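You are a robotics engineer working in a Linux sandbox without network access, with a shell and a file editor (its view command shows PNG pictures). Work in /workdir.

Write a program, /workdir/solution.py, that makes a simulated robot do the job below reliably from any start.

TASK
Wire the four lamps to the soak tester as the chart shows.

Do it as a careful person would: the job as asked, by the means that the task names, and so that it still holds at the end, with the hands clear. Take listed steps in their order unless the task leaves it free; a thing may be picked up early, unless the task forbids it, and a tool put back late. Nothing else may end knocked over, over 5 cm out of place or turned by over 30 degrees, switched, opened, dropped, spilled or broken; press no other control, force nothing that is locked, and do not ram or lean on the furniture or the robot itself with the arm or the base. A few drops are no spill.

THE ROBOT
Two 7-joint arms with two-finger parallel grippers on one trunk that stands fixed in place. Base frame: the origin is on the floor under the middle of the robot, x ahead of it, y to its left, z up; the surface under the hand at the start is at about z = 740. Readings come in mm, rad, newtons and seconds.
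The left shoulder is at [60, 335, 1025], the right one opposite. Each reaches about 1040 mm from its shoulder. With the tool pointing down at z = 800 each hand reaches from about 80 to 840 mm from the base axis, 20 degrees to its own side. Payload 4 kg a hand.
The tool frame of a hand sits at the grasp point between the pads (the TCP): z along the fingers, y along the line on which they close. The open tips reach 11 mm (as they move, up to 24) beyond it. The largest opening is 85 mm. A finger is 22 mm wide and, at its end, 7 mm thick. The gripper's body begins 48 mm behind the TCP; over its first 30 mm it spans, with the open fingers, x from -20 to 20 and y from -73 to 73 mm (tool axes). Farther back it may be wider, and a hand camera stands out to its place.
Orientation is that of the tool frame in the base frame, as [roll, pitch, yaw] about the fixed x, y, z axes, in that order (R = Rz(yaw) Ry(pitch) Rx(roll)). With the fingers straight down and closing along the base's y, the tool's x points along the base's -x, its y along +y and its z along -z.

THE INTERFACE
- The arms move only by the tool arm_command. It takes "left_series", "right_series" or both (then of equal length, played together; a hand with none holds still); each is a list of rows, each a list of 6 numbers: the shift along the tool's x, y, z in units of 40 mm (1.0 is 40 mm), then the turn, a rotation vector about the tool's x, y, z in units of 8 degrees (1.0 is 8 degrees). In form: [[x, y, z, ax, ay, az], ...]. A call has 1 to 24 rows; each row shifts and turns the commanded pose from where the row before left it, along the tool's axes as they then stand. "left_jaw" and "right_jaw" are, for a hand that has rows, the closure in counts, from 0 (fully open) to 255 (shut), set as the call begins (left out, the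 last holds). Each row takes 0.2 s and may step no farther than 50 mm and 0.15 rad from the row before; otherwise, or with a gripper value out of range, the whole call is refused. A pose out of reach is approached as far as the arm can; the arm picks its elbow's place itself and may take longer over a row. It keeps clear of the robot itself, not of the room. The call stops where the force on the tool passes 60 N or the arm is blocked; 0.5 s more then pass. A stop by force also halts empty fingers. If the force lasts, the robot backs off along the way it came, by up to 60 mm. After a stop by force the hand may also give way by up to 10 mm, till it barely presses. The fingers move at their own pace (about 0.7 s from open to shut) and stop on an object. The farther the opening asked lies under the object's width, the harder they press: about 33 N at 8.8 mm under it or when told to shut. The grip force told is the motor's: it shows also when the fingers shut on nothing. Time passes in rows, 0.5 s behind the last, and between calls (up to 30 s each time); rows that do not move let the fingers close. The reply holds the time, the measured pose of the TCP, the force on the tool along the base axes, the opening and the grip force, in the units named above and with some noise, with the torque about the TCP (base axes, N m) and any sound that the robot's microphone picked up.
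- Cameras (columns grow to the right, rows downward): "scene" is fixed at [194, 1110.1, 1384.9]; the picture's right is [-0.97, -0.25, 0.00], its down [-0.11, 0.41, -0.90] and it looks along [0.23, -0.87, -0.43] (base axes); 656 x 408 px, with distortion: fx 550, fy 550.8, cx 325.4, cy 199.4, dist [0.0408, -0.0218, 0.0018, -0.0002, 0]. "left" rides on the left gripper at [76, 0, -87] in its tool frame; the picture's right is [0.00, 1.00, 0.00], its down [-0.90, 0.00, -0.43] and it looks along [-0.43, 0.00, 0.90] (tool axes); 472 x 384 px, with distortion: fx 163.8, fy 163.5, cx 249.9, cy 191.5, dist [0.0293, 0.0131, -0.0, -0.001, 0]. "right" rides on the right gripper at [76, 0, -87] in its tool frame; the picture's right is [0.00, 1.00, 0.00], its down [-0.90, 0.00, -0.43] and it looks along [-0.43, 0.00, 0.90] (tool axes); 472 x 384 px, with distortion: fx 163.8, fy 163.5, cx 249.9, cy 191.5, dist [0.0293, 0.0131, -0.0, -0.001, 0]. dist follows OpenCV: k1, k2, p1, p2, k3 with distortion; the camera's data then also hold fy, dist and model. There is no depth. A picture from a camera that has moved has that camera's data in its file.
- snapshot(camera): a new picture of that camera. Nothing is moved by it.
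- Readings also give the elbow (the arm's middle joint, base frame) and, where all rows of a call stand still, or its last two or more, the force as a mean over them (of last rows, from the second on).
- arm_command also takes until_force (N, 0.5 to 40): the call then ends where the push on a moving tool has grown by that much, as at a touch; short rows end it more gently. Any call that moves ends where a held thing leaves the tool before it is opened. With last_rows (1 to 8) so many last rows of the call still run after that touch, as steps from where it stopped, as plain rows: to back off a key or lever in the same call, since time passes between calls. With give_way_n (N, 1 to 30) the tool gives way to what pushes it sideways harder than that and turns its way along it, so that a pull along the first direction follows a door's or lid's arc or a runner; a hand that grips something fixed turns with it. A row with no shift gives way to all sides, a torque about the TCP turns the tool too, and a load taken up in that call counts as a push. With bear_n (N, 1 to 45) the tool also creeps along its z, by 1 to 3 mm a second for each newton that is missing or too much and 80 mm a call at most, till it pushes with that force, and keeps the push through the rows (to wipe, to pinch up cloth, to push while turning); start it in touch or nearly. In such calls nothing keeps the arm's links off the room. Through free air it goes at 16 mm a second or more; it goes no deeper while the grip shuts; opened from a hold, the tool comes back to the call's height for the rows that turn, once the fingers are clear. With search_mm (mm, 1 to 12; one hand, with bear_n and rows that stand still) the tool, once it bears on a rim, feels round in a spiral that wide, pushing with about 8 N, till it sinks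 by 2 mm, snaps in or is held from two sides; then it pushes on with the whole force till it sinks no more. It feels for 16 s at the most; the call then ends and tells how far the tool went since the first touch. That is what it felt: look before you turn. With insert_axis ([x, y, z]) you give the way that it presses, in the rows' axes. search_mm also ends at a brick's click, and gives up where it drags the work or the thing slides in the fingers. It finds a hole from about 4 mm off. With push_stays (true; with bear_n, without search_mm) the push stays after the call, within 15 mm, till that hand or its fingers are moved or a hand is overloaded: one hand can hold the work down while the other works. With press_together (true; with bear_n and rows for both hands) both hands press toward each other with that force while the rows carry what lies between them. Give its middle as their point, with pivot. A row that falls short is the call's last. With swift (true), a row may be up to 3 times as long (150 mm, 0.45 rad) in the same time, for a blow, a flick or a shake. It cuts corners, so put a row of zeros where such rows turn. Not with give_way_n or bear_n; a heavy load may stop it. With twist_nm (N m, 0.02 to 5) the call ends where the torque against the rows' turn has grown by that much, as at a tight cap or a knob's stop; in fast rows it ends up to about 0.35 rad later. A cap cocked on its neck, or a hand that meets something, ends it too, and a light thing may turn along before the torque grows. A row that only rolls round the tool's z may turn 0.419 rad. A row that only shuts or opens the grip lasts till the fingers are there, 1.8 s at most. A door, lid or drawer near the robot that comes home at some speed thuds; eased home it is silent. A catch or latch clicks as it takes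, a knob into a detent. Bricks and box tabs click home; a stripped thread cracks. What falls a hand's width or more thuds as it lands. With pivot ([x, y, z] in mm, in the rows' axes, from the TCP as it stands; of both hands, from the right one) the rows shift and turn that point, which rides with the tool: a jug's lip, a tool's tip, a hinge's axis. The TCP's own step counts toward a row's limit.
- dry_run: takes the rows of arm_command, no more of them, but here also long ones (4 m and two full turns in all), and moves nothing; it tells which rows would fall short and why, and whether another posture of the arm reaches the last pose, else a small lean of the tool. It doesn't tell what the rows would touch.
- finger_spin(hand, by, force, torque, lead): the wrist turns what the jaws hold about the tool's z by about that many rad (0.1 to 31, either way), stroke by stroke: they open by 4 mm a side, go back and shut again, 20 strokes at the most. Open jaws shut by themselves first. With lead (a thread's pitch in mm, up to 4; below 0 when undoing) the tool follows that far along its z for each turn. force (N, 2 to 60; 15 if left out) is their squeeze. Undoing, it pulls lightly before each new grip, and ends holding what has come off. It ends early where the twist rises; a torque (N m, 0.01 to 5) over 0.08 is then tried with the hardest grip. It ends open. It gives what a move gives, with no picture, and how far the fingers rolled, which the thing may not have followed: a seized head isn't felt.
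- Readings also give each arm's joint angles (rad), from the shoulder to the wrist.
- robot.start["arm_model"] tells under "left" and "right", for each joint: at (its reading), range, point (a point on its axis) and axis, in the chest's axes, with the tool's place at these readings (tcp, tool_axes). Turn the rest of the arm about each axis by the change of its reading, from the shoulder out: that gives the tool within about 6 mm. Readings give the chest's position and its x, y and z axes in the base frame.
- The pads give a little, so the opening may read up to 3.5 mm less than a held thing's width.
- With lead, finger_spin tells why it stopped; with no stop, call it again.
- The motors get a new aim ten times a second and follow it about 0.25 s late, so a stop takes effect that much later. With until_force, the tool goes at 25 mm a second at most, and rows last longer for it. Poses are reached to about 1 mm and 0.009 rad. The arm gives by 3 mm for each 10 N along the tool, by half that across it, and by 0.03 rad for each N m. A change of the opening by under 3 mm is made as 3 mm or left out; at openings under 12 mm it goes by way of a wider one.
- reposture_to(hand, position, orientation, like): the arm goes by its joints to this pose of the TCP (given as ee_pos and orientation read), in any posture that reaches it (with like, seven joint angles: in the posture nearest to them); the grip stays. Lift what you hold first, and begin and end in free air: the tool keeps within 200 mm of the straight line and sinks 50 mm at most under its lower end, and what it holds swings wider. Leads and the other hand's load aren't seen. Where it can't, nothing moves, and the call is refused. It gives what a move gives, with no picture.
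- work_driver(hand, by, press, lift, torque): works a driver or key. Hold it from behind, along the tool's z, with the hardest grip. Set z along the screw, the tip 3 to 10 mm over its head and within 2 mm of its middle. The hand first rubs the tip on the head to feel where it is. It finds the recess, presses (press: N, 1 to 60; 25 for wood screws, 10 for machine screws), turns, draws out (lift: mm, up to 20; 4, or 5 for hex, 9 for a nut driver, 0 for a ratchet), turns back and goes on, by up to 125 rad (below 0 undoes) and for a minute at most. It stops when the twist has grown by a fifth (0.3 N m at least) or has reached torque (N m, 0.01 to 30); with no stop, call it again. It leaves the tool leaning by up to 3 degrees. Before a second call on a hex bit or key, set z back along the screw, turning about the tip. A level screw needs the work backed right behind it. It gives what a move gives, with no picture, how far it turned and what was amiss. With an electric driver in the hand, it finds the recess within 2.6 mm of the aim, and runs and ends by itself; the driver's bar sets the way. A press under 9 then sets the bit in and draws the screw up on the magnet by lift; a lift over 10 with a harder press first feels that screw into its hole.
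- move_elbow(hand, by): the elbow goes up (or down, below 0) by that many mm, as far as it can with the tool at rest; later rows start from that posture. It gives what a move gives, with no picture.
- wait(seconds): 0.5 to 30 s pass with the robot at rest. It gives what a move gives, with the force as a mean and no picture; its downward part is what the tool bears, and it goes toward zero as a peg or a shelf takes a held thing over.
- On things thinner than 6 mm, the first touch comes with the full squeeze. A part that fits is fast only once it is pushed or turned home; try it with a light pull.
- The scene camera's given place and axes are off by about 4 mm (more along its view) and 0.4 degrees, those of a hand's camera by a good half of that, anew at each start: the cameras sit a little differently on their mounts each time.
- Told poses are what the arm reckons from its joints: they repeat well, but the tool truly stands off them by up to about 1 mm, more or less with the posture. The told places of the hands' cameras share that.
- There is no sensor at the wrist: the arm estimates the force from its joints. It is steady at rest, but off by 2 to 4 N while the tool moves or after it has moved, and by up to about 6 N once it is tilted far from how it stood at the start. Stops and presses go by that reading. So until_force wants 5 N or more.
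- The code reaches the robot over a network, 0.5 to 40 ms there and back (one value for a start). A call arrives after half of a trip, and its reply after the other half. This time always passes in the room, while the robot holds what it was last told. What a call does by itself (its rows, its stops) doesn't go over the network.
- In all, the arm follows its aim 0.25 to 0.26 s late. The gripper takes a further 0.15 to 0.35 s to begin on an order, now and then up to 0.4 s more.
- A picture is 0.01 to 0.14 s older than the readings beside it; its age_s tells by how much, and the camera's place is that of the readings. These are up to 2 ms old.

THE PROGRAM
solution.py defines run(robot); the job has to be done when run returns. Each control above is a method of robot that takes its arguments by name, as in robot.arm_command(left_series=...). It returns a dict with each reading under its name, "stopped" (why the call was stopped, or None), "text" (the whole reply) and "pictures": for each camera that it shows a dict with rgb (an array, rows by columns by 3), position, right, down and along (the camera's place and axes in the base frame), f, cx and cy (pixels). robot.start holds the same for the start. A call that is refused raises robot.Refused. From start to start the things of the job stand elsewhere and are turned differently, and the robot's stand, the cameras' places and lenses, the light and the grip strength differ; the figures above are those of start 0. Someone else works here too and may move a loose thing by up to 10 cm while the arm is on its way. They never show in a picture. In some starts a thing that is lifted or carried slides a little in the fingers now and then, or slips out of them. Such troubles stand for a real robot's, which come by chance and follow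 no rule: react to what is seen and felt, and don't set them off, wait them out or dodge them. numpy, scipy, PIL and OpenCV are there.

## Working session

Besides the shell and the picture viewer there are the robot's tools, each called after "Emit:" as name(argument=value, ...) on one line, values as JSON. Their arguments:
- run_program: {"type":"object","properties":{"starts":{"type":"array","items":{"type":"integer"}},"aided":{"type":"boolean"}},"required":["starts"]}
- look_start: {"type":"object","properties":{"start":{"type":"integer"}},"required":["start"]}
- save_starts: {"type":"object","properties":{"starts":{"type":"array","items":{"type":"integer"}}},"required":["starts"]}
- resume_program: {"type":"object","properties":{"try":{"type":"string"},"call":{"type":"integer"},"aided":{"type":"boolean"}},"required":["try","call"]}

Start 0 reads:
clock: 0.0
left_ee_pos: [434.2, 151.4, 1054.5]
left_orientation: [3.142, 0.0, -3.141]
left_contact_force: [0.0, 0.0, 0.0]
left_moment: [0.0, 0.0, 0.0]
left_finger_gap: 85.2
left_finger_force: 0.0
left_joint angles: [-0.03, 0.326, -0.656, 1.511, 0.201, 1.372, 2.503]
left_elbow: [190.9, 341.0, 1425.1]
right_ee_pos: [426.7, -171.5, 1061.9]
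right_orientation: [-3.14, 0.0, -3.142]
right_contact_force: [0.0, 0.0, 0.0]
right_moment: [0.0, 0.0, 0.0]
right_finger_gap: 85.2
right_finger_force: 0.0
right_joint angles: [-0.229, 0.333, -0.88, 1.532, 0.26, 1.4, 2.475]
right_elbow: [188.0, -367.9, 1424.1]
chest position: [0.1, -0.1, 1024.7]
chest axes: [[1.0, 0.0, 0.0], [0.0, 1.0, 0.0], [0.0, 0.0, 1.0]]
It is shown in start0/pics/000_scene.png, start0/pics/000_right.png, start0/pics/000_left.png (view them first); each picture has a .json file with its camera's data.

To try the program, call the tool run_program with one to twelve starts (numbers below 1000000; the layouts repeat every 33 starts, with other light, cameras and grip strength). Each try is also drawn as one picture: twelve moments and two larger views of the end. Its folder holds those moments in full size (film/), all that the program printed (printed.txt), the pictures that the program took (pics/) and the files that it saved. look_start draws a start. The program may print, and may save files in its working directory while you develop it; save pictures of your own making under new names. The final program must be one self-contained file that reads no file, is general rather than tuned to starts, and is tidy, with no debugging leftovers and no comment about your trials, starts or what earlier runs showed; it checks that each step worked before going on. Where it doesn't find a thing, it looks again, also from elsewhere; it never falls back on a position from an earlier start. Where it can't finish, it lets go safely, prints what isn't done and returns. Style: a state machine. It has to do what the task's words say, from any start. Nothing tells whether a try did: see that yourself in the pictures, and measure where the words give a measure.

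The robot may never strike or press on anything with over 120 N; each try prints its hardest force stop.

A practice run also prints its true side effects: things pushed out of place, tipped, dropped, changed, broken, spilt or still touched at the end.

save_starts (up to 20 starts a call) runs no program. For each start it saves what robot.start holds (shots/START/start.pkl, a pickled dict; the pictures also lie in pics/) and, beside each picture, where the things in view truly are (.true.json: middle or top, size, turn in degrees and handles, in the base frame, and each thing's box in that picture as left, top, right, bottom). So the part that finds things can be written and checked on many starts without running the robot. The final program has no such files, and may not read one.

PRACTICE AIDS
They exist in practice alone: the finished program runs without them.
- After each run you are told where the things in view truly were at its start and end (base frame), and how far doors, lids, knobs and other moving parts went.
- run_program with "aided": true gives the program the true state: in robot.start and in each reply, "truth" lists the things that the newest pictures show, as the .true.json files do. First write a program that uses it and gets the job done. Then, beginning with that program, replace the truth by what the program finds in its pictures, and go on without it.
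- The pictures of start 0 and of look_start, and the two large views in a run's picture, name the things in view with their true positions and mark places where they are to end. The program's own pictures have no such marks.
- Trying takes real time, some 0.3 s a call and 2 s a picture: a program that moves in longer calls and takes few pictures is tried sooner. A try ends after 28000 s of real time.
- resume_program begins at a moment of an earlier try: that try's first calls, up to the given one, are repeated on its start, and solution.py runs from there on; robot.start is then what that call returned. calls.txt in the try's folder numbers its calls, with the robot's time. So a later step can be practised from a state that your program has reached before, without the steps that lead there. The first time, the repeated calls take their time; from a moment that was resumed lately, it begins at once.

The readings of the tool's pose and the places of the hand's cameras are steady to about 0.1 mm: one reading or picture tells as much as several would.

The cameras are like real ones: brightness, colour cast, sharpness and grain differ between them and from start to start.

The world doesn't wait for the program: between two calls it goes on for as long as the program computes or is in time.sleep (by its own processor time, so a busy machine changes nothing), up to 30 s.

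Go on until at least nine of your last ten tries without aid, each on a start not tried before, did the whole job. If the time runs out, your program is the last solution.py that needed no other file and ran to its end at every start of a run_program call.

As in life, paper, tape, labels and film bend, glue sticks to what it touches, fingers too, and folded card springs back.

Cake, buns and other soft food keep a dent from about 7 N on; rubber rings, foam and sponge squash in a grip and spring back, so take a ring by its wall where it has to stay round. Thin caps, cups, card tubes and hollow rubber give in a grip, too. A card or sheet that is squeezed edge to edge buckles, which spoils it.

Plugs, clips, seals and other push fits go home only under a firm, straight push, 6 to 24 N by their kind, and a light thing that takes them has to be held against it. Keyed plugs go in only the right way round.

```bash
cd /workdir && ls -laR . | head -60 && cat start0/pics/*.json && nproc && free -g
```

```text
.:
total 16
drwxr-xr-x  4 agent agent 4096 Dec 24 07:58 .
drwxr-xr-x 22 root  root  4096 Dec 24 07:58 ..
drwxr-xr-x  2 agent agent 4096 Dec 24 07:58 pics
drwxr-xr-x  3 agent agent 4096 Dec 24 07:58 start0

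./pics:
total 8
drwxr-xr-x 2 agent agent 4096 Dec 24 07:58 .
drwxr-xr-x 4 agent agent 4096 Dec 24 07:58 ..

./start0:
total 12
drwxr-xr-x 3 agent agent 4096 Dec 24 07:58 .
drwxr-xr-x 4 agent agent 4096 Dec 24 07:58 ..
drwxr-xr-x 2 agent agent 4096 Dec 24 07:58 pics

./start0/pics:
total 992
drwxr-xr-x 2 agent agent   4096 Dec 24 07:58 .
drwxr-xr-x 3 agent agent   4096 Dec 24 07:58 ..
-rw-r--r-- 1 agent agent    270 Jan  1  1970 000_left.json
-rw-r--r-- 1 agent agent 283024 Jan  1  1970 000_left.png
-rw-r--r-- 1 agent agent    271 Jan  1  1970 000_right.json
-rw-r--r-- 1 agent agent 292947 Jan  1  1970 000_right.png
-rw-r--r-- 1 agent agent    275 Jan  1  1970 000_scene.json
-rw-r--r-- 1 agent agent 410863 Jan  1  1970 000_scene.png
{"position": [358.5, 151.8, 1142.3], "right": [-0.0003, 1.0, -0.0007], "down": [0.9032, 0.0005, 0.4291], "along": [0.4291, -0.0005, -0.9032], "f": 163.8, "cx": 249.9, "cy": 191.5, "fy": 163.5, "dist": [0.0293, 0.0131, -0.0, -0.001, 0], "model": "radial", "age_s": 0.121}{"position": [349.9, -170.9, 1148.0], "right": [-0.0008, 1.0, -0.0028], "down": [0.9032, 0.0018, 0.4291], "along": [0.4291, -0.0022, -0.9032], "f": 163.8, "cx": 249.9, "cy": 191.5, "fy": 163.5, "dist": [0.0293, 0.0131, -0.0, -0.001, 0], "model": "radial", "age_s": 0.134}{"position": [194.0, 1110.1, 1384.9], "right": [-0.9677, -0.252, 0.0], "down": [-0.108, 0.4146, -0.9036], "along": [0.2277, -0.8744, -0.4284], "f": 550.0, "cx": 325.4, "cy": 199.4, "fy": 550.8, "dist": [0.0408, -0.0218, 0.0018, -0.0002, 0], "model": "radial", "age_s": 0.128}2
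               total        used        free      shared  buff/cache   available
Mem:               3           0           3           0           0           3
Swap:              0           0           0
```

View /workdir/start0/pics/000_scene.png

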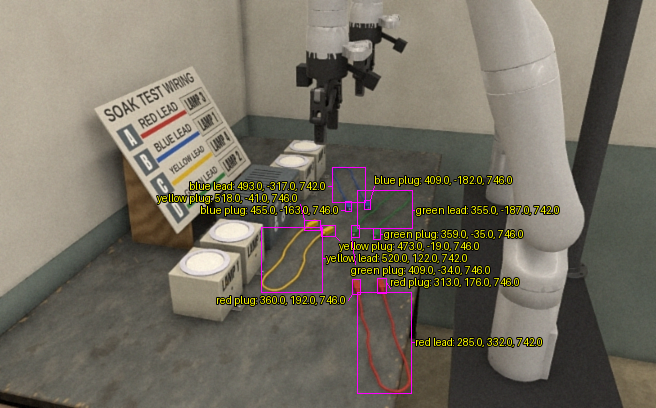

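View /workdir/start0/pics/000_right.png

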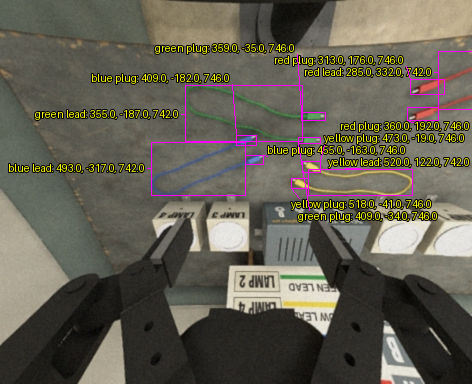

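View /workdir/start0/pics/000_left.png

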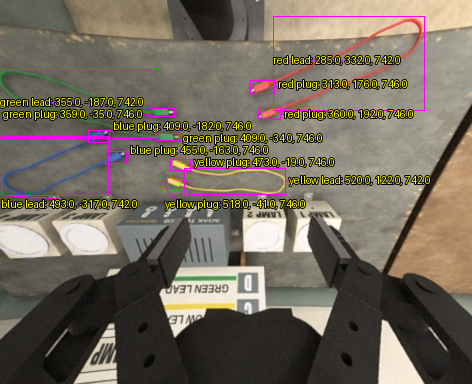

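Emit:
save_starts(starts=[0,1,2,3,4,5,6,7,8,9,10,11,12,13,14,15,16,17,18,19])

```text
shots/0: start.pkl, pics/000_scene.true.json, pics/000_right.true.json, pics/000_left.true.json
shots/1: start.pkl, pics/000_scene.true.json, pics/000_right.true.json, pics/000_left.true.json
shots/2: start.pkl, pics/000_scene.true.json, pics/000_right.true.json, pics/000_left.true.json
shots/3: start.pkl, pics/000_scene.true.json, pics/000_right.true.json, pics/000_left.true.json
shots/4: start.pkl, pics/000_scene.true.json, pics/000_right.true.json, pics/000_left.true.json
shots/5: start.pkl, pics/000_scene.true.json, pics/000_right.true.json, pics/000_left.true.json
shots/6: start.pkl, pics/000_scene.true.json, pics/000_right.true.json, pics/000_left.true.json
shots/7: start.pkl, pics/000_scene.true.json, pics/000_right.true.json, pics/000_left.true.json
shots/8: start.pkl, pics/000_scene.true.json, pics/000_right.true.json, pics/000_left.true.json
shots/9: start.pkl, pics/000_scene.true.json, pics/000_right.true.json, pics/000_left.true.json
shots/10: start.pkl, pics/000_scene.true.json, pics/000_right.true.json, pics/000_left.true.json
shots/11: start.pkl, pics/000_scene.true.json, pics/000_right.true.json, pics/000_left.true.json
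shots/12: start.pkl, pics/000_scene.true.json, pics/000_right.true.json, pics/000_left.true.json
shots/13: start.pkl, pics/000_scene.true.json, pics/000_right.true.json, pics/000_left.true.json
shots/14: start.pkl, pics/000_scene.true.json, pics/000_right.true.json, pics/000_left.true.json
shots/15: start.pkl, pics/000_scene.true.json, pics/000_right.true.json, pics/000_left.true.json
shots/16: start.pkl, pics/000_scene.true.json, pics/000_right.true.json, pics/000_left.true.json
shots/17: start.pkl, pics/000_scene.true.json, pics/000_right.true.json, pics/000_left.true.json
shots/18: start.pkl, pics/000_scene.true.json, pics/000_right.true.json, pics/000_left.true.json
shots/19: start.pkl, pics/000_scene.true.json, pics/000_right.true.json, pics/000_left.true.json
```

```bash
cd /workdir && ls -R shots | head -30; cat shots/0/pics/*scene.true.json; python3 -c "
import pickle
d=pickle.load(open('shots/0/start.pkl','rb'))
for k,v in d.items():
    if k!='pictures': print(k,v)
print({k:(type(v)) for k,v in d['pictures']['left'].items()})
"; python3 -V; pip list 2>/dev/null
```

```text
shots:
0
1
10
11
12
13
14
15
16
17
18
19
2
3
4
5
6
7
8
9

shots/0:
pics
start.pkl

shots/0/pics:
000_left.json
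000_left.png
000_left.true.json
{"time_s": 0.0, "things": [{"name": "red lead", "centre": [285.0, 332.0, 742.0], "corners": [[353.0, 213.0, 746.0], [262.0, 448.0, 742.0], [231.0, 438.0, 742.0], [305.0, 197.0, 746.0]], "top_z": 746.0, "box": [357, 292, 411, 393]}, {"name": "red plug", "centre": [313.0, 176.0, 746.0], "size": [13.0, 13.0, 50.0], "yaw": -148.0, "tilt": 90, "foot_top_z": [740.0, 753.0], "box": [377, 278, 386, 293]}, {"name": "red plug", "centre": [360.0, 192.0, 746.0], "size": [13.0, 13.0, 50.0], "yaw": -151.0, "tilt": 90, "foot_top_z": [740.0, 753.0], "box": [352, 279, 360, 294]}, {"name": "blue lead", "centre": [493.0, -317.0, 742.0], "corners": [[554.0, -414.0, 742.0], [464.0, -184.0, 746.0], [418.0, -203.0, 746.0], [524.0, -432.0, 742.0]], "top_z": 746.0, "box": [332, 167, 365, 202]}, {"name": "blue plug", "centre": [409.0, -182.0, 746.0], "size": [13.0, 13.0, 50.0], "yaw": -83.0, "tilt": 90, "foot_top_z": [740.0, 753.0], "box": [364, 200, 370, 209]}, {"name": "blue plug", "centre": [455.0, -163.0, 746.0], "size": [13.0, 13.0, 50.0], "yaw": -119.0, "tilt": 90, "foot_top_z": [740.0, 753.0], "box": [345, 201, 351, 211]}, {"name": "yellow lead", "centre": [520.0, 122.0, 742.0], "corners": [[546.0, 231.0, 742.0], [510.0, 238.0, 742.0], [483.0, 2.0, 746.0], [528.0, -20.0, 746.0]], "top_z": 746.0, "box": [261, 227, 322, 292]}, {"name": "yellow plug", "centre": [473.0, -19.0, 746.0], "size": [13.0, 13.0, 50.0], "yaw": 38.0, "tilt": 90, "foot_top_z": [740.0, 753.0], "box": [321, 225, 335, 236]}, {"name": "yellow plug", "centre": [518.0, -41.0, 746.0], "size": [13.0, 13.0, 50.0], "yaw": 64.0, "tilt": 90, "foot_top_z": [740.0, 753.0], "box": [304, 220, 320, 230]}, {"name": "green lead", "centre": [355.0, -187.0, 742.0], "corners": [[409.0, -57.0, 746.0], [359.0, -57.0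, 746.0], [309.0, -298.0, 742.0], [342.0, -305.0, 742.0]], "top_z": 746.0, "box": [357, 190, 412, 228]}, {"name": "green plug", "centre": [359.0, -35.0, 746.0], "size": [13.0, 13.0, 50.0], "yaw": 96.0, "tilt": 90, "foot_top_z": [740.0, 753.0], "box": [373, 228, 380, 239]}, {"name": "green plug", "centre": [409.0, -34.0, 746.0], "size": [13.0, 13.0, 50.0], "yaw": 70.0, "tilt": 90, "foot_top_z": [740.0, 753.0], "box": [351, 225, 359, 237]}]}stopped None
text clock: 0.0
left_ee_pos: [434.2, 151.4, 1054.5]
left_orientation: [3.142, 0.0, -3.141]
left_contact_force: [0.0, 0.0, 0.0]
left_moment: [0.0, 0.0, 0.0]
left_finger_gap: 85.2
left_finger_force: 0.0
left_joint angles: [-0.03, 0.326, -0.656, 1.511, 0.201, 1.372, 2.503]
left_elbow: [190.9, 341.0, 1425.1]
right_ee_pos: [426.7, -171.5, 1061.9]
right_orientation: [-3.14, 0.0, -3.142]
right_contact_force: [0.0, 0.0, 0.0]
right_moment: [0.0, 0.0, 0.0]
right_finger_gap: 85.2
right_finger_force: 0.0
right_joint angles: [-0.229, 0.333, -0.88, 1.532, 0.26, 1.4, 2.475]
right_elbow: [188.0, -367.9, 1424.1]
chest position: [0.1, -0.1, 1024.7]
chest axes: [[1.0, 0.0, 0.0], [0.0, 1.0, 0.0], [0.0, 0.0, 1.0]]
clock 0.0
left_ee_pos [434.2, 151.4, 1054.5]
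left_orientation [3.142, 0.0, -3.141]
left_contact_force [0.0, 0.0, 0.0]
left_moment [0.0, 0.0, 0.0]
left_finger_gap 85.2
left_finger_force 0.0
left_joint angles [-0.03, 0.326, -0.656, 1.511, 0.201, 1.372, 2.503]
left_elbow [190.9, 341.0, 1425.1]
right_ee_pos [426.7, -171.5, 1061.9]
right_orientation [-3.14, 0.0, -3.142]
right_contact_force [0.0, 0.0, 0.0]
right_moment [0.0, 0.0, 0.0]
right_finger_gap 85.2
right_finger_force 0.0
right_joint angles [-0.229, 0.333, -0.88, 1.532, 0.26, 1.4, 2.475]
right_elbow [188.0, -367.9, 1424.1]
chest position [0.1, -0.1, 1024.7]
chest axes [[1.0, 0.0, 0.0], [0.0, 1.0, 0.0], [0.0, 0.0, 1.0]]
arm_model {'left': {'at': [-0.03037, 0.3262, -0.65555, 1.51093, 0.20019, 1.3727, 2.50228], 'range': [[-3.05433, 3.05433], [-2.19911, 2.19911], [-3.05433, 3.05433], [0.03491, 2.53073], [-3.05433, 3.05433], [-2.04204, 2.04204], [-3.05433, 3.05433]], 'point': [[60.0, 330.0, -128.4], [59.8, 335.4, 0.0], [127.0, 343.8, 199.3], [190.9, 340.7, 399.8], [351.3, 213.6, 360.0], [434.6, 151.5, 339.2], [434.4, 151.3, 171.7]], 'axis': [[0.0, 0.0, -1.0], [-0.0304, 0.9995, 0.0], [0.3203, 0.0097, 0.9473], [0.5531, 0.8099, -0.1953], [0.7868, -0.5849, -0.1969], [0.5965, 0.8026, -0.0004], [-0.0003, -0.0003, -1.0]], 'slides': [False, False, False, False, False, False, False], 'tcp': [434.4, 151.3, 29.7], 'tool_axes': [[-1.0, -0.0001, 0.0003], [-0.0001, 1.0, -0.0003], [-0.0003, -0.0003, -1.0]]}, 'right': {'at': [-0.22934, 0.33266, -0.87912, 1.53327, 0.25988, 1.39888, 2.47435], 'range': [[-3.05433, 3.05433], [-2.19911, 2.19911], [-3.05433, 3.05433], [0.03491, 2.53073], [-3.05433, 3.05433], [-2.04204, 2.04204], [-3.05433, 3.05433]], 'point': [[60.0, -330.0, -128.4], [58.8, -335.2, 0.0], [124.2, -357.1, 198.8], [187.6, -367.7, 399.3], [345.2, -235.6, 364.9], [427.0, -170.8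, 346.6], [426.9, -171.1, 179.1]], 'axis': [[0.0, 0.0, 1.0], [0.2273, 0.9738, 0.0], [-0.3181, 0.0743, -0.9452], [-0.5639, 0.7866, 0.2516], [-0.7736, -0.6097, 0.1727], [-0.6192, 0.7852, -0.0016], [0.0004, 0.0023, 1.0]], 'slides': [False, False, False, False, False, False, False], 'tcp': [426.8, -171.4, 37.1], 'tool_axes': [[-1.0, -0.0005, 0.0004], [-0.0005, 1.0, -0.0023], [-0.0004, -0.0023, -1.0]]}}
{'position': <class 'numpy.ndarray'>, 'right': <class 'numpy.ndarray'>, 'down': <class 'numpy.ndarray'>, 'along': <class 'numpy.ndarray'>, 'f': <class 'float'>, 'cx': <class 'float'>, 'cy': <class 'float'>, 'fy': <class 'float'>, 'dist': <class 'numpy.ndarray'>, 'model': <class 'str'>, 'age_s': <class 'float'>, 'rgb': <class 'numpy.ndarray'>}
Python 3.13.15
```

```bash
cd /workdir && python3 -c "
import numpy, scipy, cv2, PIL
print(numpy.__version__, scipy.__version__, cv2.__version__, PIL.__version__)
"
mkdir -p view
cat > mont.py <<'E'
import pickle,sys,cv2,numpy as np
def load(s): return pickle.load(open(f'shots/{s}/start.pkl','rb'))
if __name__=='__main__':
    cam=sys.argv[1]; ss=[int(a) for a in sys.argv[3:]]
    ims=[load(s)['pictures'][cam]['rgb'][:,:,::-1].copy() for s in ss]
    for im,s in zip(ims,ss): cv2.putText(im,str(s),(5,20),0,0.7,(255,0,255),2)
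    n=3
    while len(ims)%n: ims.append(ims[0]*0)
    cv2.imwrite(sys.argv[2],np.vstack([np.hstack(ims[i:i+n]) for i in range(0,len(ims),n)]))
E
python3 mont.py scene view/sc0.png 0 1 2 3 4 5 6 7 8; python3 mont.py left view/l0.png 0 1 2 3 4 5 6 7 8;python3 mont.py scene view/sc1.png 9 10 11 12 13 14 15 16 17; python3 mont.py left view/l1.png 9 10 11 12 13 14 15 16 17
```

```text
2.3.5 1.16.1 4.12.0 12.3.0
```

View /workdir/view/sc0.png

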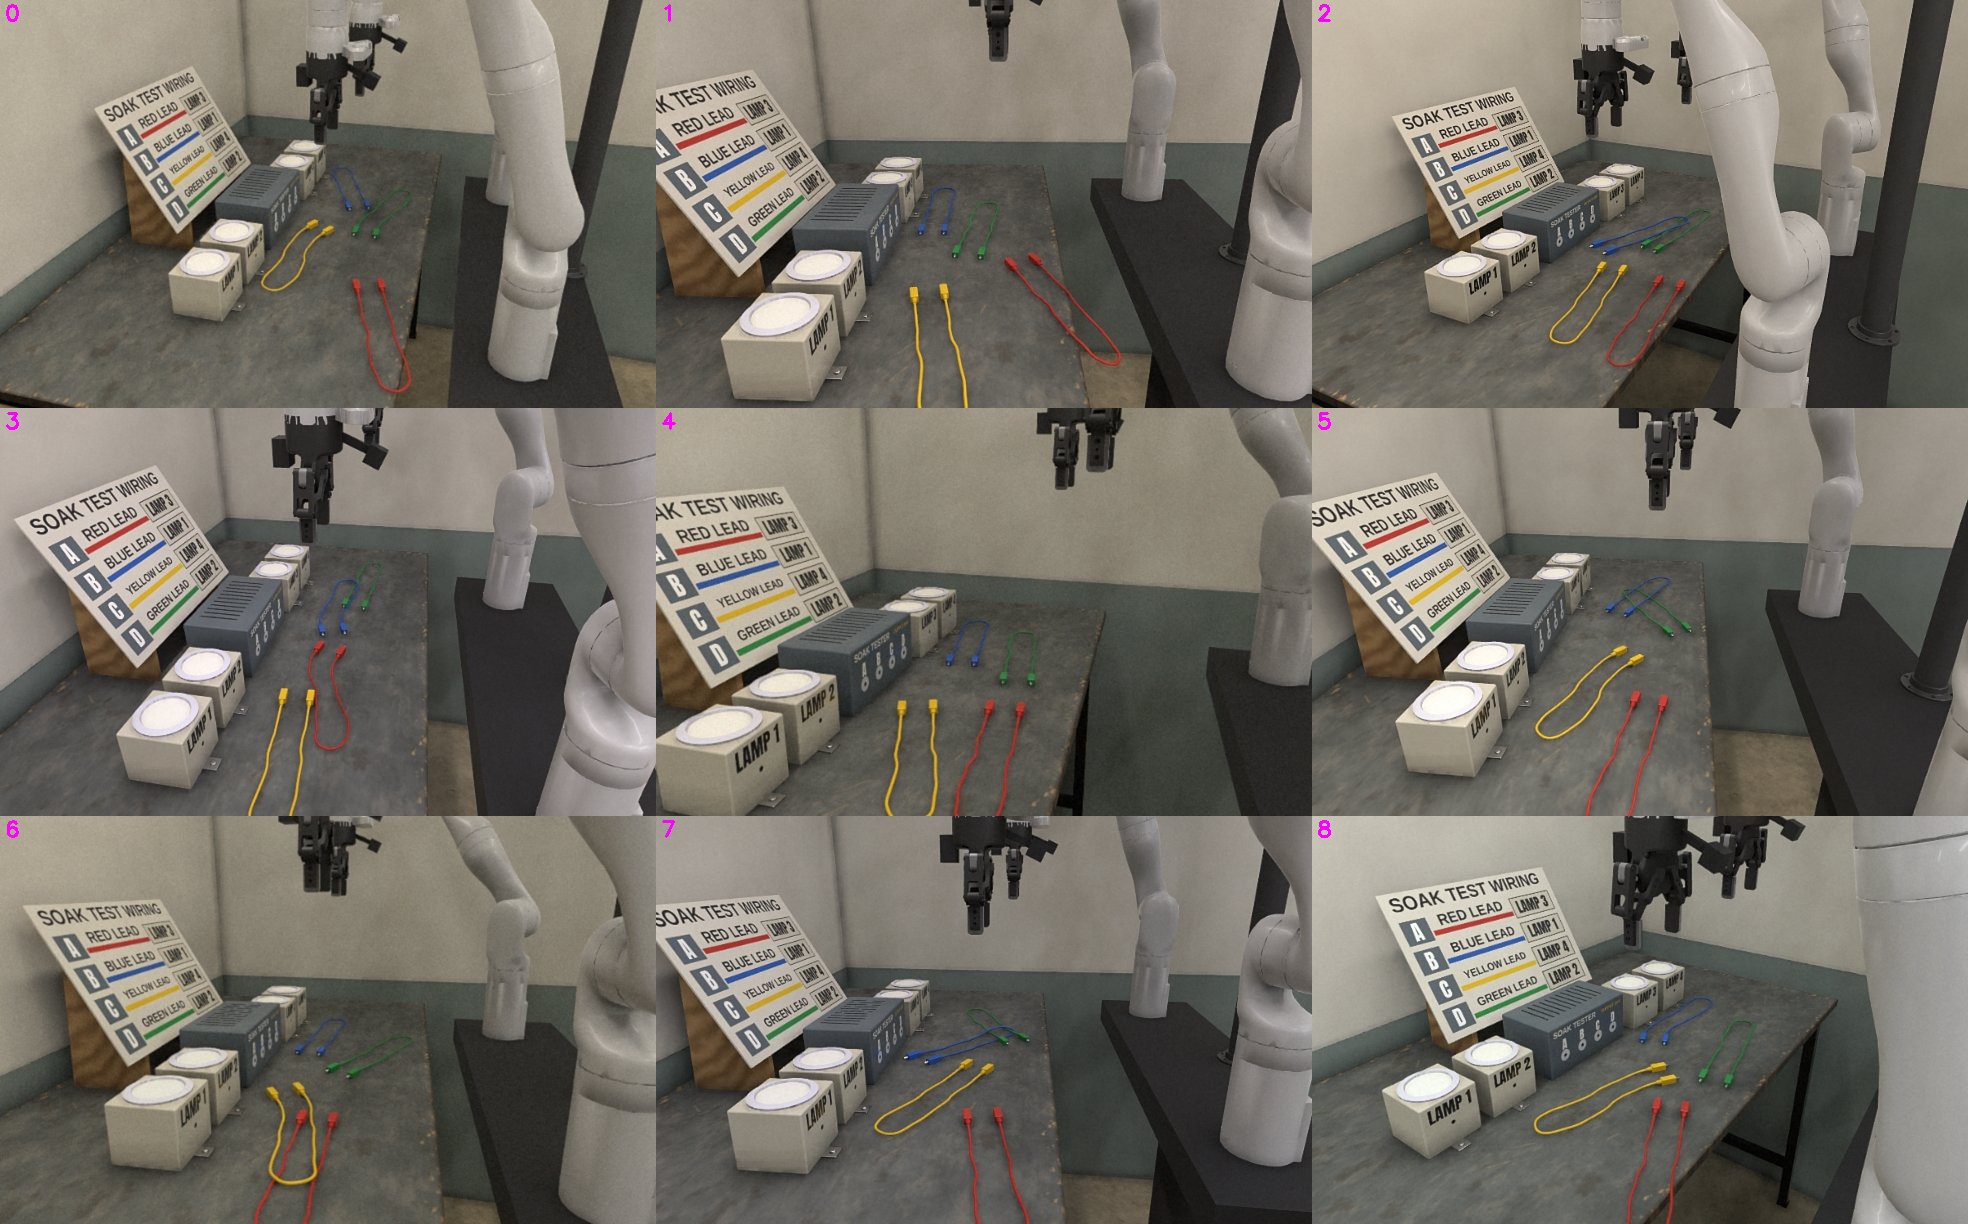

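View /workdir/view/l0.png

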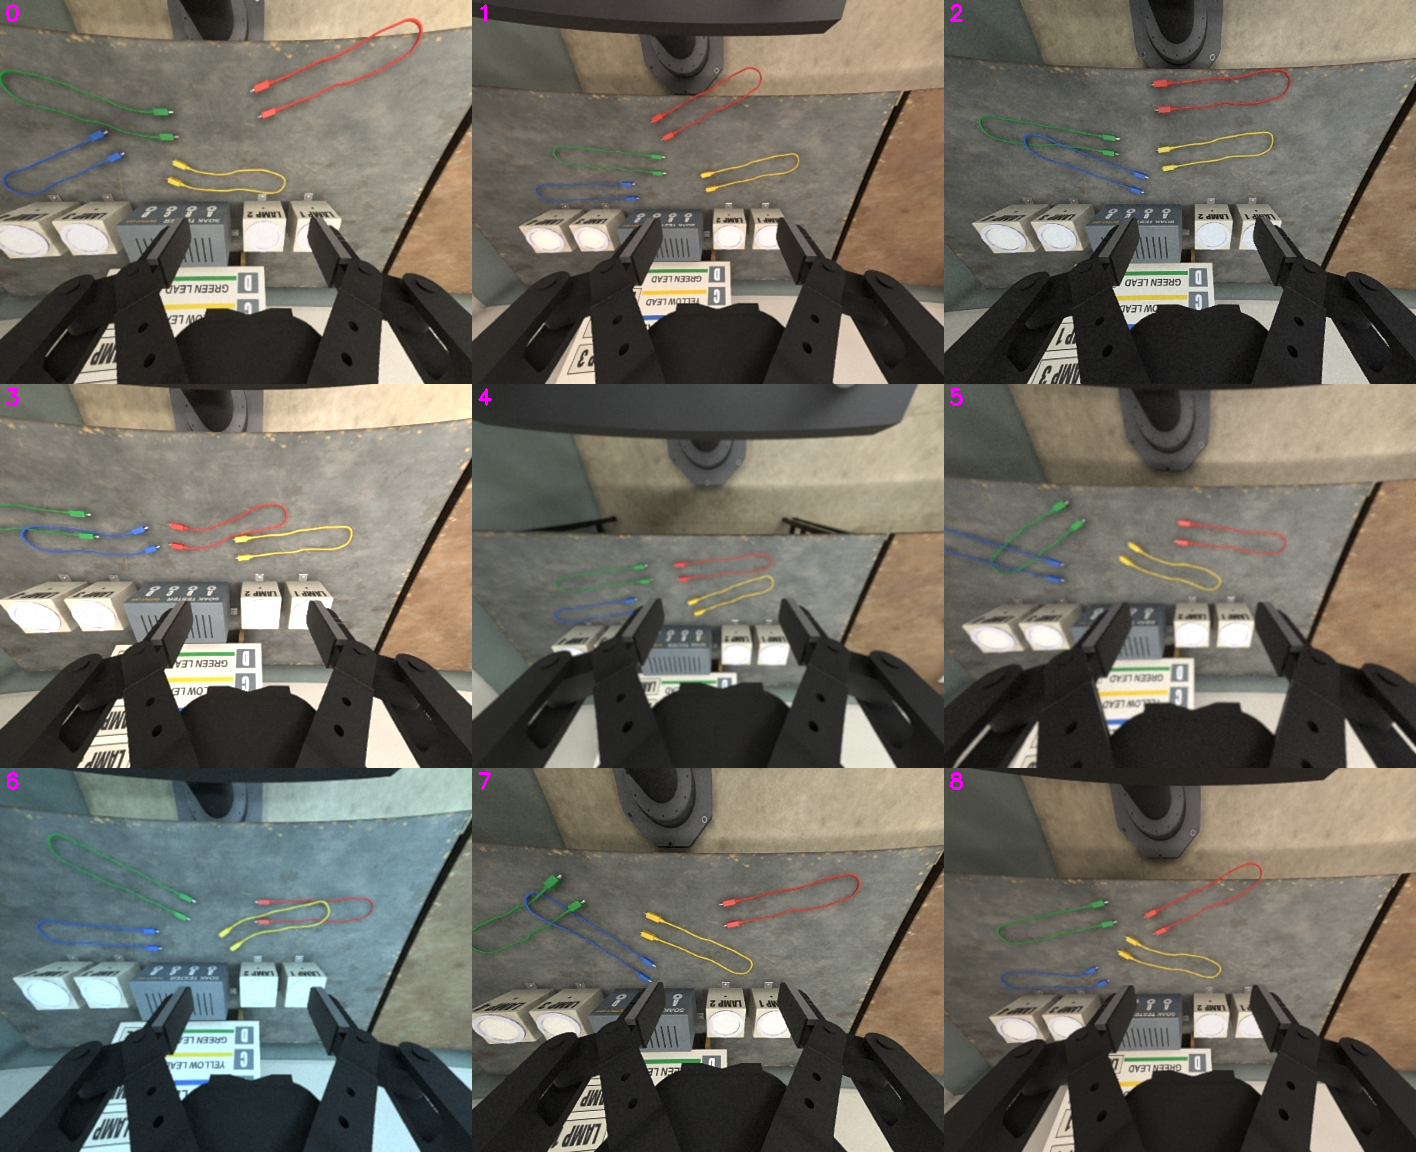

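Emit:
save_starts(starts=[20,21,22,23,24,25,26,27,28,29,30,31,32])

```text
shots/20: start.pkl, pics/000_scene.true.json, pics/000_right.true.json, pics/000_left.true.json
shots/21: start.pkl, pics/000_scene.true.json, pics/000_right.true.json, pics/000_left.true.json
shots/22: start.pkl, pics/000_scene.true.json, pics/000_right.true.json, pics/000_left.true.json
shots/23: start.pkl, pics/000_scene.true.json, pics/000_right.true.json, pics/000_left.true.json
shots/24: start.pkl, pics/000_scene.true.json, pics/000_right.true.json, pics/000_left.true.json
shots/25: start.pkl, pics/000_scene.true.json, pics/000_right.true.json, pics/000_left.true.json
shots/26: start.pkl, pics/000_scene.true.json, pics/000_right.true.json, pics/000_left.true.json
shots/27: start.pkl, pics/000_scene.true.json, pics/000_right.true.json, pics/000_left.true.json
shots/28: start.pkl, pics/000_scene.true.json, pics/000_right.true.json, pics/000_left.true.json
shots/29: start.pkl, pics/000_scene.true.json, pics/000_right.true.json, pics/000_left.true.json
shots/30: start.pkl, pics/000_scene.true.json, pics/000_right.true.json, pics/000_left.true.json
shots/31: start.pkl, pics/000_scene.true.json, pics/000_right.true.json, pics/000_left.true.json
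shots/32: start.pkl, pics/000_scene.true.json, pics/000_right.true.json, pics/000_left.true.json
```

```bash
cd /workdir && python3 mont.py scene view/sc1.png 9 10 11 12 13 14 15 16 17 18 19 20; python3 mont.py scene view/sc2.png 21 22 23 24 25 26 27 28 29 30 31 32
python3 - <<'E'
import json,pickle,numpy as np,cv2
from mont import load
for s in range(33):
    d=load(s)
    th={}
    for c in ('scene','left','right'):
        for t in json.load(open(f'shots/{s}/pics/000_{c}.true.json'))['things']:
            th[(t['name'],tuple(t['centre']))]=t
    p=d['pictures']
    print(s,d['left_ee_pos'],d['right_ee_pos'],d['chest position'],p['left']['f'],p['left']['rgb'].shape,p['scene']['f'],np.round(p['scene']['position']), d['arm_model']['left']['point'][1])
    print('    ',' '.join(f"{k[0][0]}({k[1][0]:.0f},{k[1][1]:.0f},{k[1][2]:.0f};{t['yaw']:.0f})" for k,t in sorted(th.items()) if 'plug' in k[0]))
print(set(k[0] for k in th))
E
```

```text
0 [434.2, 151.4, 1054.5] [426.7, -171.5, 1061.9] [0.1, -0.1, 1024.7] 163.8 (384, 472, 3) 550.0 [ 194. 1110. 1385.] [59.8, 335.4, 0.0]
     b(409,-182,746;-83) b(455,-163,746;-119) g(359,-35,746;96) g(409,-34,746;70) r(313,176,746;-148) r(360,192,746;-151) y(473,-19,746;38) y(518,-41,746;64)
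1 [408.8, 210.4, 1138.5] [426.9, -172.0, 1111.2] [-0.1, 0.0, 1024.9] 163.8 (384, 472, 3) 481.4 [ 386.  861. 1184.] [60.3, 335.4, 0.0]
     b(534,-83,746;-104) b(584,-81,746;-140) g(446,23,746;-43) g(496,18,746;-20) r(344,44,746;-137) r(390,65,746;-160) y(501,164,746;-140) y(550,177,746;-6)
2 [451.4, 85.3, 1092.7] [396.3, -233.3, 1098.9] [0.1, 0.1, 1024.7] 163.8 (384, 472, 3) 550.0 [ -56.  960. 1342.] [61.7, 335.1, 0.0]
     b(532,-67,746;104) b(578,-85,746;146) g(433,-127,746;70) g(470,-137,746;-62) r(320,11,746;-110) r(370,15,746;-162) y(461,6,746;-145) y(510,14,746;-11)
3 [431.2, 158.9, 1077.8] [396.3, -232.9, 1129.7] [-0.1, -0.2, 1025.0] 163.8 (384, 472, 3) 455.4 [ 298.  763. 1286.] [58.5, 335.2, 0.0]
     b(432,-115,746;176) b(480,-99,746;124) g(398,-236,746;-42) g(447,-239,746;-22) r(422,-19,746;51) r(471,-29,746;100) y(452,135,746;-138) y(502,141,746;-14)
4 [366.3, 84.9, 1133.3] [458.9, -292.0, 1089.5] [0.0, -0.0, 1024.8] 163.8 (384, 472, 3) 548.6 [ 314.  739. 1143.] [63.1, 334.4, 0.0]
     b(612,-227,746;-96) b(661,-217,746;-131) g(488,-170,746;-29) g(538,-161,746;-5) r(481,-45,746;-108) r(530,-39,746;-160) y(618,-16,746;-133) y(665,2,746;1)
5 [438.2, 140.6, 1108.1] [409.4, -209.5, 1115.3] [-0.0, -0.1, 1024.9] 163.8 (384, 472, 3) 441.7 [ 394.  750. 1218.] [60.1, 335.4, 0.0]
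     b(535,-247,747;-111) b(586,-265,746;103) g(390,-181,746;28) g(433,-154,746;42) r(426,117,746;-122) r(475,110,746;-174) y(489,-21,746;35) y(528,-52,746;50)
6 [430.0, 162.7, 1104.8] [466.6, -278.0, 1090.9] [-0.1, -0.1, 1024.6] 163.8 (384, 472, 3) 469.2 [ 292.  858. 1099.] [58.5, 335.2, 0.0]
     b(480,-112,746;-110) b(530,-116,746;-146) g(393,1,746;-64) g(438,-21,746;-40) r(402,197,746;-85) r(452,197,746;-162) y(483,90,746;116) y(524,119,746;80)
7 [468.6, 275.2, 1053.4] [434.8, -150.5, 1077.6] [-0.1, 0.1, 1024.8] 163.8 (384, 472, 3) 453.6 [ 394.  951. 1119.] [57.5, 334.7, 0.0]
     b(589,77,746;-65) b(637,58,746;-8) g(402,-78,747;-56) g(449,-52,746;-33) r(437,291,746;-103) r(486,301,746;-155) y(471,113,746;-179) y(516,92,746;-45)
8 [421.9, 184.9, 1092.2] [443.7, -121.6, 1097.4] [0.0, -0.1, 1024.7] 163.8 (384, 472, 3) 492.6 [  74.  704. 1277.] [59.3, 335.3, 0.0]
     b(586,-119,746;150) b(631,-97,746;105) g(398,-50,746;-25) g(447,-39,746;-2) r(420,77,746;-155) r(466,97,746;-157) y(494,16,746;42) y(535,-12,746;54)
9 [451.2, 89.5, 1087.5] [456.9, -295.0, 1083.2] [0.1, -0.1, 1024.8] 163.8 (384, 472, 3) 444.5 [ 221.  667. 1256.] [61.7, 335.1, 0.0]
     b(589,-183,746;-99) b(638,-177,746;-135) g(478,-198,746;-56) g(525,-216,746;-35) r(463,68,746;-99) r(511,81,746;-151) y(568,16,746;-147) y(617,22,746;-13)
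10 [398.8, 229.6, 1125.5] [433.0, -154.0, 1079.6] [0.0, 0.1, 1024.8] 163.8 (384, 472, 3) 513.5 [  52.  725. 1295.] [60.1, 335.4, 0.0]
     b(600,-77,746;-20) b(644,-104,746;-33) g(437,-151,746;24) g(479,-135,746;-85) r(463,99,746;23) r(512,88,746;153) y(481,170,746;70) y(531,173,746;1)
11 [517.6, 165.1, 1038.5] [413.6, -200.0, 1128.1] [-0.2, -0.1, 1024.9] 163.8 (384, 472, 3) 550.0 [ 187. 1053. 1283.] [59.8, 335.4, 0.0]
     b(583,-128,746;-127) b(630,-146,746;-162) g(423,-254,746;-55) g(470,-269,746;-32) r(445,96,746;-149) r(484,126,746;-147) y(509,-16,746;-158) y(559,-20,746;-24)
12 [422.4, 181.4, 1098.3] [440.6, -132.1, 1048.2] [-0.2, 0.1, 1024.9] 163.8 (384, 472, 3) 326.7 [ 421.   97. 1806.] [59.7, 335.4, 0.0]
     b(602,-103,746;-132) b(645,-109,746;93) g(490,-52,746;58) g(538,-64,746;-104) r(424,32,746;-154) r(468,57,746;-153) y(547,195,746;-121) y(589,223,746;14)
13 [498.3, 217.1, 1045.7] [422.0, -183.3, 1132.3] [-0.0, -0.1, 1024.9] 163.8 (384, 472, 3) 550.0 [   6. 1087. 1347.] [58.4, 335.1, 0.0]
     b(456,-64,746;-112) b(493,-99,746;3) g(324,-37,746;87) g(372,-30,746;-106) r(367,151,746;-109) r(415,166,746;-149) y(475,161,746;-141) y(523,172,746;-7)
14 [427.4, 169.8, 1130.3] [404.4, -220.7, 1122.3] [0.1, -0.1, 1024.8] 163.8 (384, 472, 3) 550.0 [ 236. 1142. 1232.] [60.8, 335.3, 0.0]
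     b(495,-106,746;-108) b(545,-108,746;-143) g(388,-180,746;-31) g(438,-174,746;-8) r(428,-25,746;-92) r(475,-7,746;-145) y(481,113,746;-118) y(521,143,746;16)
15 [442.3, 315.8, 1059.0] [443.4, -121.5, 1091.6] [0.1, -0.1, 1024.8] 163.8 (384, 472, 3) 550.0 [ 311. 1265. 1141.] [55.9, 333.5, 0.0]
     b(490,2,746;-92) b(538,15,746;-127) g(388,-73,746;-17) g(435,-56,746;6) r(494,82,746;-95) r(541,98,746;-147) y(514,226,746;-169) y(562,213,746;-35)
16 [522.5, 148.5, 1033.3] [457.7, -292.9, 1045.1] [-0.0, -0.0, 1024.9] 163.8 (384, 472, 3) 515.4 [ 277.  759. 1163.] [60.1, 335.4, 0.0]
     b(447,-79,746;-28) b(487,-108,746;52) g(283,-190,747;-71) g(336,-179,747;-60) r(279,-22,746;-126) r(324,0,746;-153) y(415,64,746;38) y(458,38,746;57)
17 [426.0, 173.1, 1063.9] [400.8, -225.6, 1121.8] [0.1, 0.2, 1024.7] 163.8 (384, 472, 3) 428.0 [ 318.  764. 1289.] [58.7, 335.2, 0.0]
     b(472,-198,746;-88) b(520,-183,746;-124) g(337,-131,746;-13) g(382,-110,746;11) r(387,162,746;-140) r(426,193,746;-146) y(467,32,746;103) y(516,42,746;95)
18 [421.3, 184.3, 1106.9] [415.3, -196.8, 1085.0] [0.2, 0.0, 1024.8] 163.8 (384, 472, 3) 491.0 [ 288.  814. 1243.] [60.3, 335.4, 0.0]
     b(535,-22,746;-95) b(584,-13,746;-131) g(436,-125,746;-40) g(486,-126,746;-17) r(392,149,746;68) r(439,133,746;-175) y(558,116,746;9) y(608,116,746;28)
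19 [428.2, 168.4, 1104.3] [510.1, -186.8, 1032.1] [0.1, -0.0, 1024.8] 163.8 (384, 472, 3) 496.1 [ 272.  851. 1155.] [58.4, 335.1, 0.0]
     b(568,-91,747;-125) b(609,-123,747;-127) g(463,37,746;171) g(512,47,746;-164) r(335,173,746;-140) r(380,151,746;168) y(455,122,746;-162) y(504,115,746;-28)
20 [440.9, 130.9, 1086.3] [418.2, -191.2, 1114.0] [0.2, 0.1, 1024.8] 163.8 (384, 472, 3) 550.0 [ 130. 1113. 1247.] [60.6, 335.3, 0.0]
     b(493,-10,746;-116) b(542,-19,746;-152) g(372,-138,746;-32) g(415,-164,746;-27) r(334,71,746;-167) r(382,86,746;-166) y(450,70,746;-134) y(497,87,746;0)
21 [442.7, 123.7, 1112.1] [409.3, -209.8, 1121.9] [-0.0, -0.1, 1024.9] 163.8 (384, 472, 3) 550.0 [ 237. 1076. 1201.] [60.8, 335.3, 0.0]
     b(655,-185,746;145) b(703,-170,746;84) g(457,-200,746;-73) g(497,-230,746;-50) r(483,-59,746;-106) r(532,-52,746;-159) y(616,25,746;-135) y(663,42,746;-1)
22 [465.6, 280.2, 1082.7] [437.9, -139.5, 1089.6] [-0.1, 0.0, 1024.8] 163.8 (384, 472, 3) 550.0 [ -12. 1086. 1330.] [59.3, 335.3, 0.0]
     b(446,-101,746;148) b(494,-86,746;-125) g(398,33,746;-163) g(447,45,746;-132) r(347,240,746;-143) r(390,216,746;164) y(516,210,746;-78) y(565,197,746;-105)
23 [492.4, 229.3, 1058.9] [424.0, -178.0, 1101.6] [0.1, -0.1, 1024.8] 163.8 (384, 472, 3) 550.0 [ 116. 1108. 1300.] [58.4, 335.1, 0.0]
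     b(489,-147,746;139) b(536,-131,746;107) g(272,-37,746;-33) g(322,-32,746;-9) r(387,-33,746;-102) r(436,-23,746;-155) y(461,115,746;30) y(504,89,746;60)
24 [445.4, 115.6, 1087.3] [389.0, -245.6, 1108.9] [-0.0, 0.0, 1024.8] 163.8 (384, 472, 3) 475.6 [ 277.  751. 1193.] [61.2, 335.2, 0.0]
     b(442,-144,746;146) b(487,-121,746;117) g(323,-208,746;-23) g(368,-229,746;-22) r(315,-47,746;-113) r(365,-46,746;-166) y(438,102,746;39) y(482,78,746;61)
25 [389.3, 244.0, 1105.6] [434.5, -150.4, 1090.4] [0.0, 0.0, 1024.9] 163.8 (384, 472, 3) 515.2 [  67.  744. 1286.] [64.3, 326.7, 0.0]
     b(462,60,746;101) b(510,71,746;115) g(495,-33,746;67) g(542,-50,746;-49) r(421,124,746;-111) r(471,128,746;-163) y(528,178,746;-145) y(578,186,746;-11)
26 [473.3, 268.0, 1069.1] [367.8, -78.7, 1140.2] [-0.0, -0.2, 1024.9] 163.8 (384, 472, 3) 537.0 [ 356.  906. 1119.] [56.9, 334.4, 0.0]
     b(600,-87,746;19) b(643,-61,746;126) g(499,-43,746;-12) g(547,-30,746;4) r(448,161,746;98) r(493,139,746;47) y(545,146,747;-61) y(599,169,746;140)
27 [448.8, 99.8, 1108.0] [476.4, -261.7, 1069.4] [-0.0, 0.0, 1024.8] 163.8 (384, 472, 3) 411.5 [ 445.  101. 1777.] [61.4, 335.2, 0.0]
     b(602,-292,746;-130) b(648,-312,746;-166) g(426,-233,746;-9) g(475,-242,746;-20) r(462,-124,746;-111) r(512,-121,746;-163) y(633,-108,746;50) y(681,-124,746;71)
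28 [384.7, 252.3, 1130.4] [454.4, -72.0, 1072.8] [-0.0, 0.1, 1024.9] 163.8 (384, 472, 3) 480.2 [ 324.  925. 1101.] [64.6, 327.2, 0.0]
     b(428,-75,746;-91) b(477,-62,746;-127) g(333,-116,746;-58) g(380,-133,746;-34) r(401,94,746;42) r(448,76,746;90) y(471,255,746;-158) y(521,251,746;-24)
29 [444.3, 118.4, 1106.1] [465.5, -280.6, 1084.9] [-0.0, -0.0, 1024.7] 163.8 (384, 472, 3) 550.0 [ 311. 1049. 1222.] [61.2, 335.2, 0.0]
     b(592,-254,746;-89) b(637,-231,746;-63) g(406,-215,746;-11) g(450,-192,746;13) r(521,-132,746;-95) r(568,-116,746;-148) y(573,34,746;-124) y(616,59,746;10)
30 [369.4, 70.5, 1129.2] [459.0, -289.7, 1051.5] [-0.1, -0.0, 1024.6] 163.8 (384, 472, 3) 465.6 [ 269.  720. 1249.] [62.9, 334.5, 0.0]
     b(467,-125,746;-54) b(512,-147,746;-160) g(349,-185,746;92) g(394,-165,747;-68) r(359,44,746;-138) r(402,69,746;-154) y(533,32,746;-148) y(583,37,746;-14)
31 [479.4, 256.0, 1041.3] [433.0, -154.4, 1110.9] [0.1, -0.1, 1024.8] 163.8 (384, 472, 3) 439.1 [ 310.  816. 1281.] [59.1, 335.3, 0.0]
     b(496,-29,746;-136) b(540,-53,746;-171) g(338,27,746;-27) g(385,10,746;-15) r(392,205,746;-119) r(442,201,746;-172) y(512,64,746;20) y(553,35,746;59)
32 [451.2, 88.2, 1118.8] [462.1, -287.6, 1094.0] [0.0, 0.1, 1024.9] 163.8 (384, 472, 3) 439.2 [ 284.  739. 1205.] [61.8, 335.1, 0.0]
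     b(539,-265,746;-100) b(589,-260,746;-136) g(490,-167,746;93) g(540,-173,746;62) r(498,134,746;-107) r(547,140,746;-160) y(490,-52,746;-130) y(535,-32,746;4)
{'green lead', 'blue plug', 'yellow lead', 'yellow plug', 'red lead', 'blue lead', 'red plug', 'green plug'}
```

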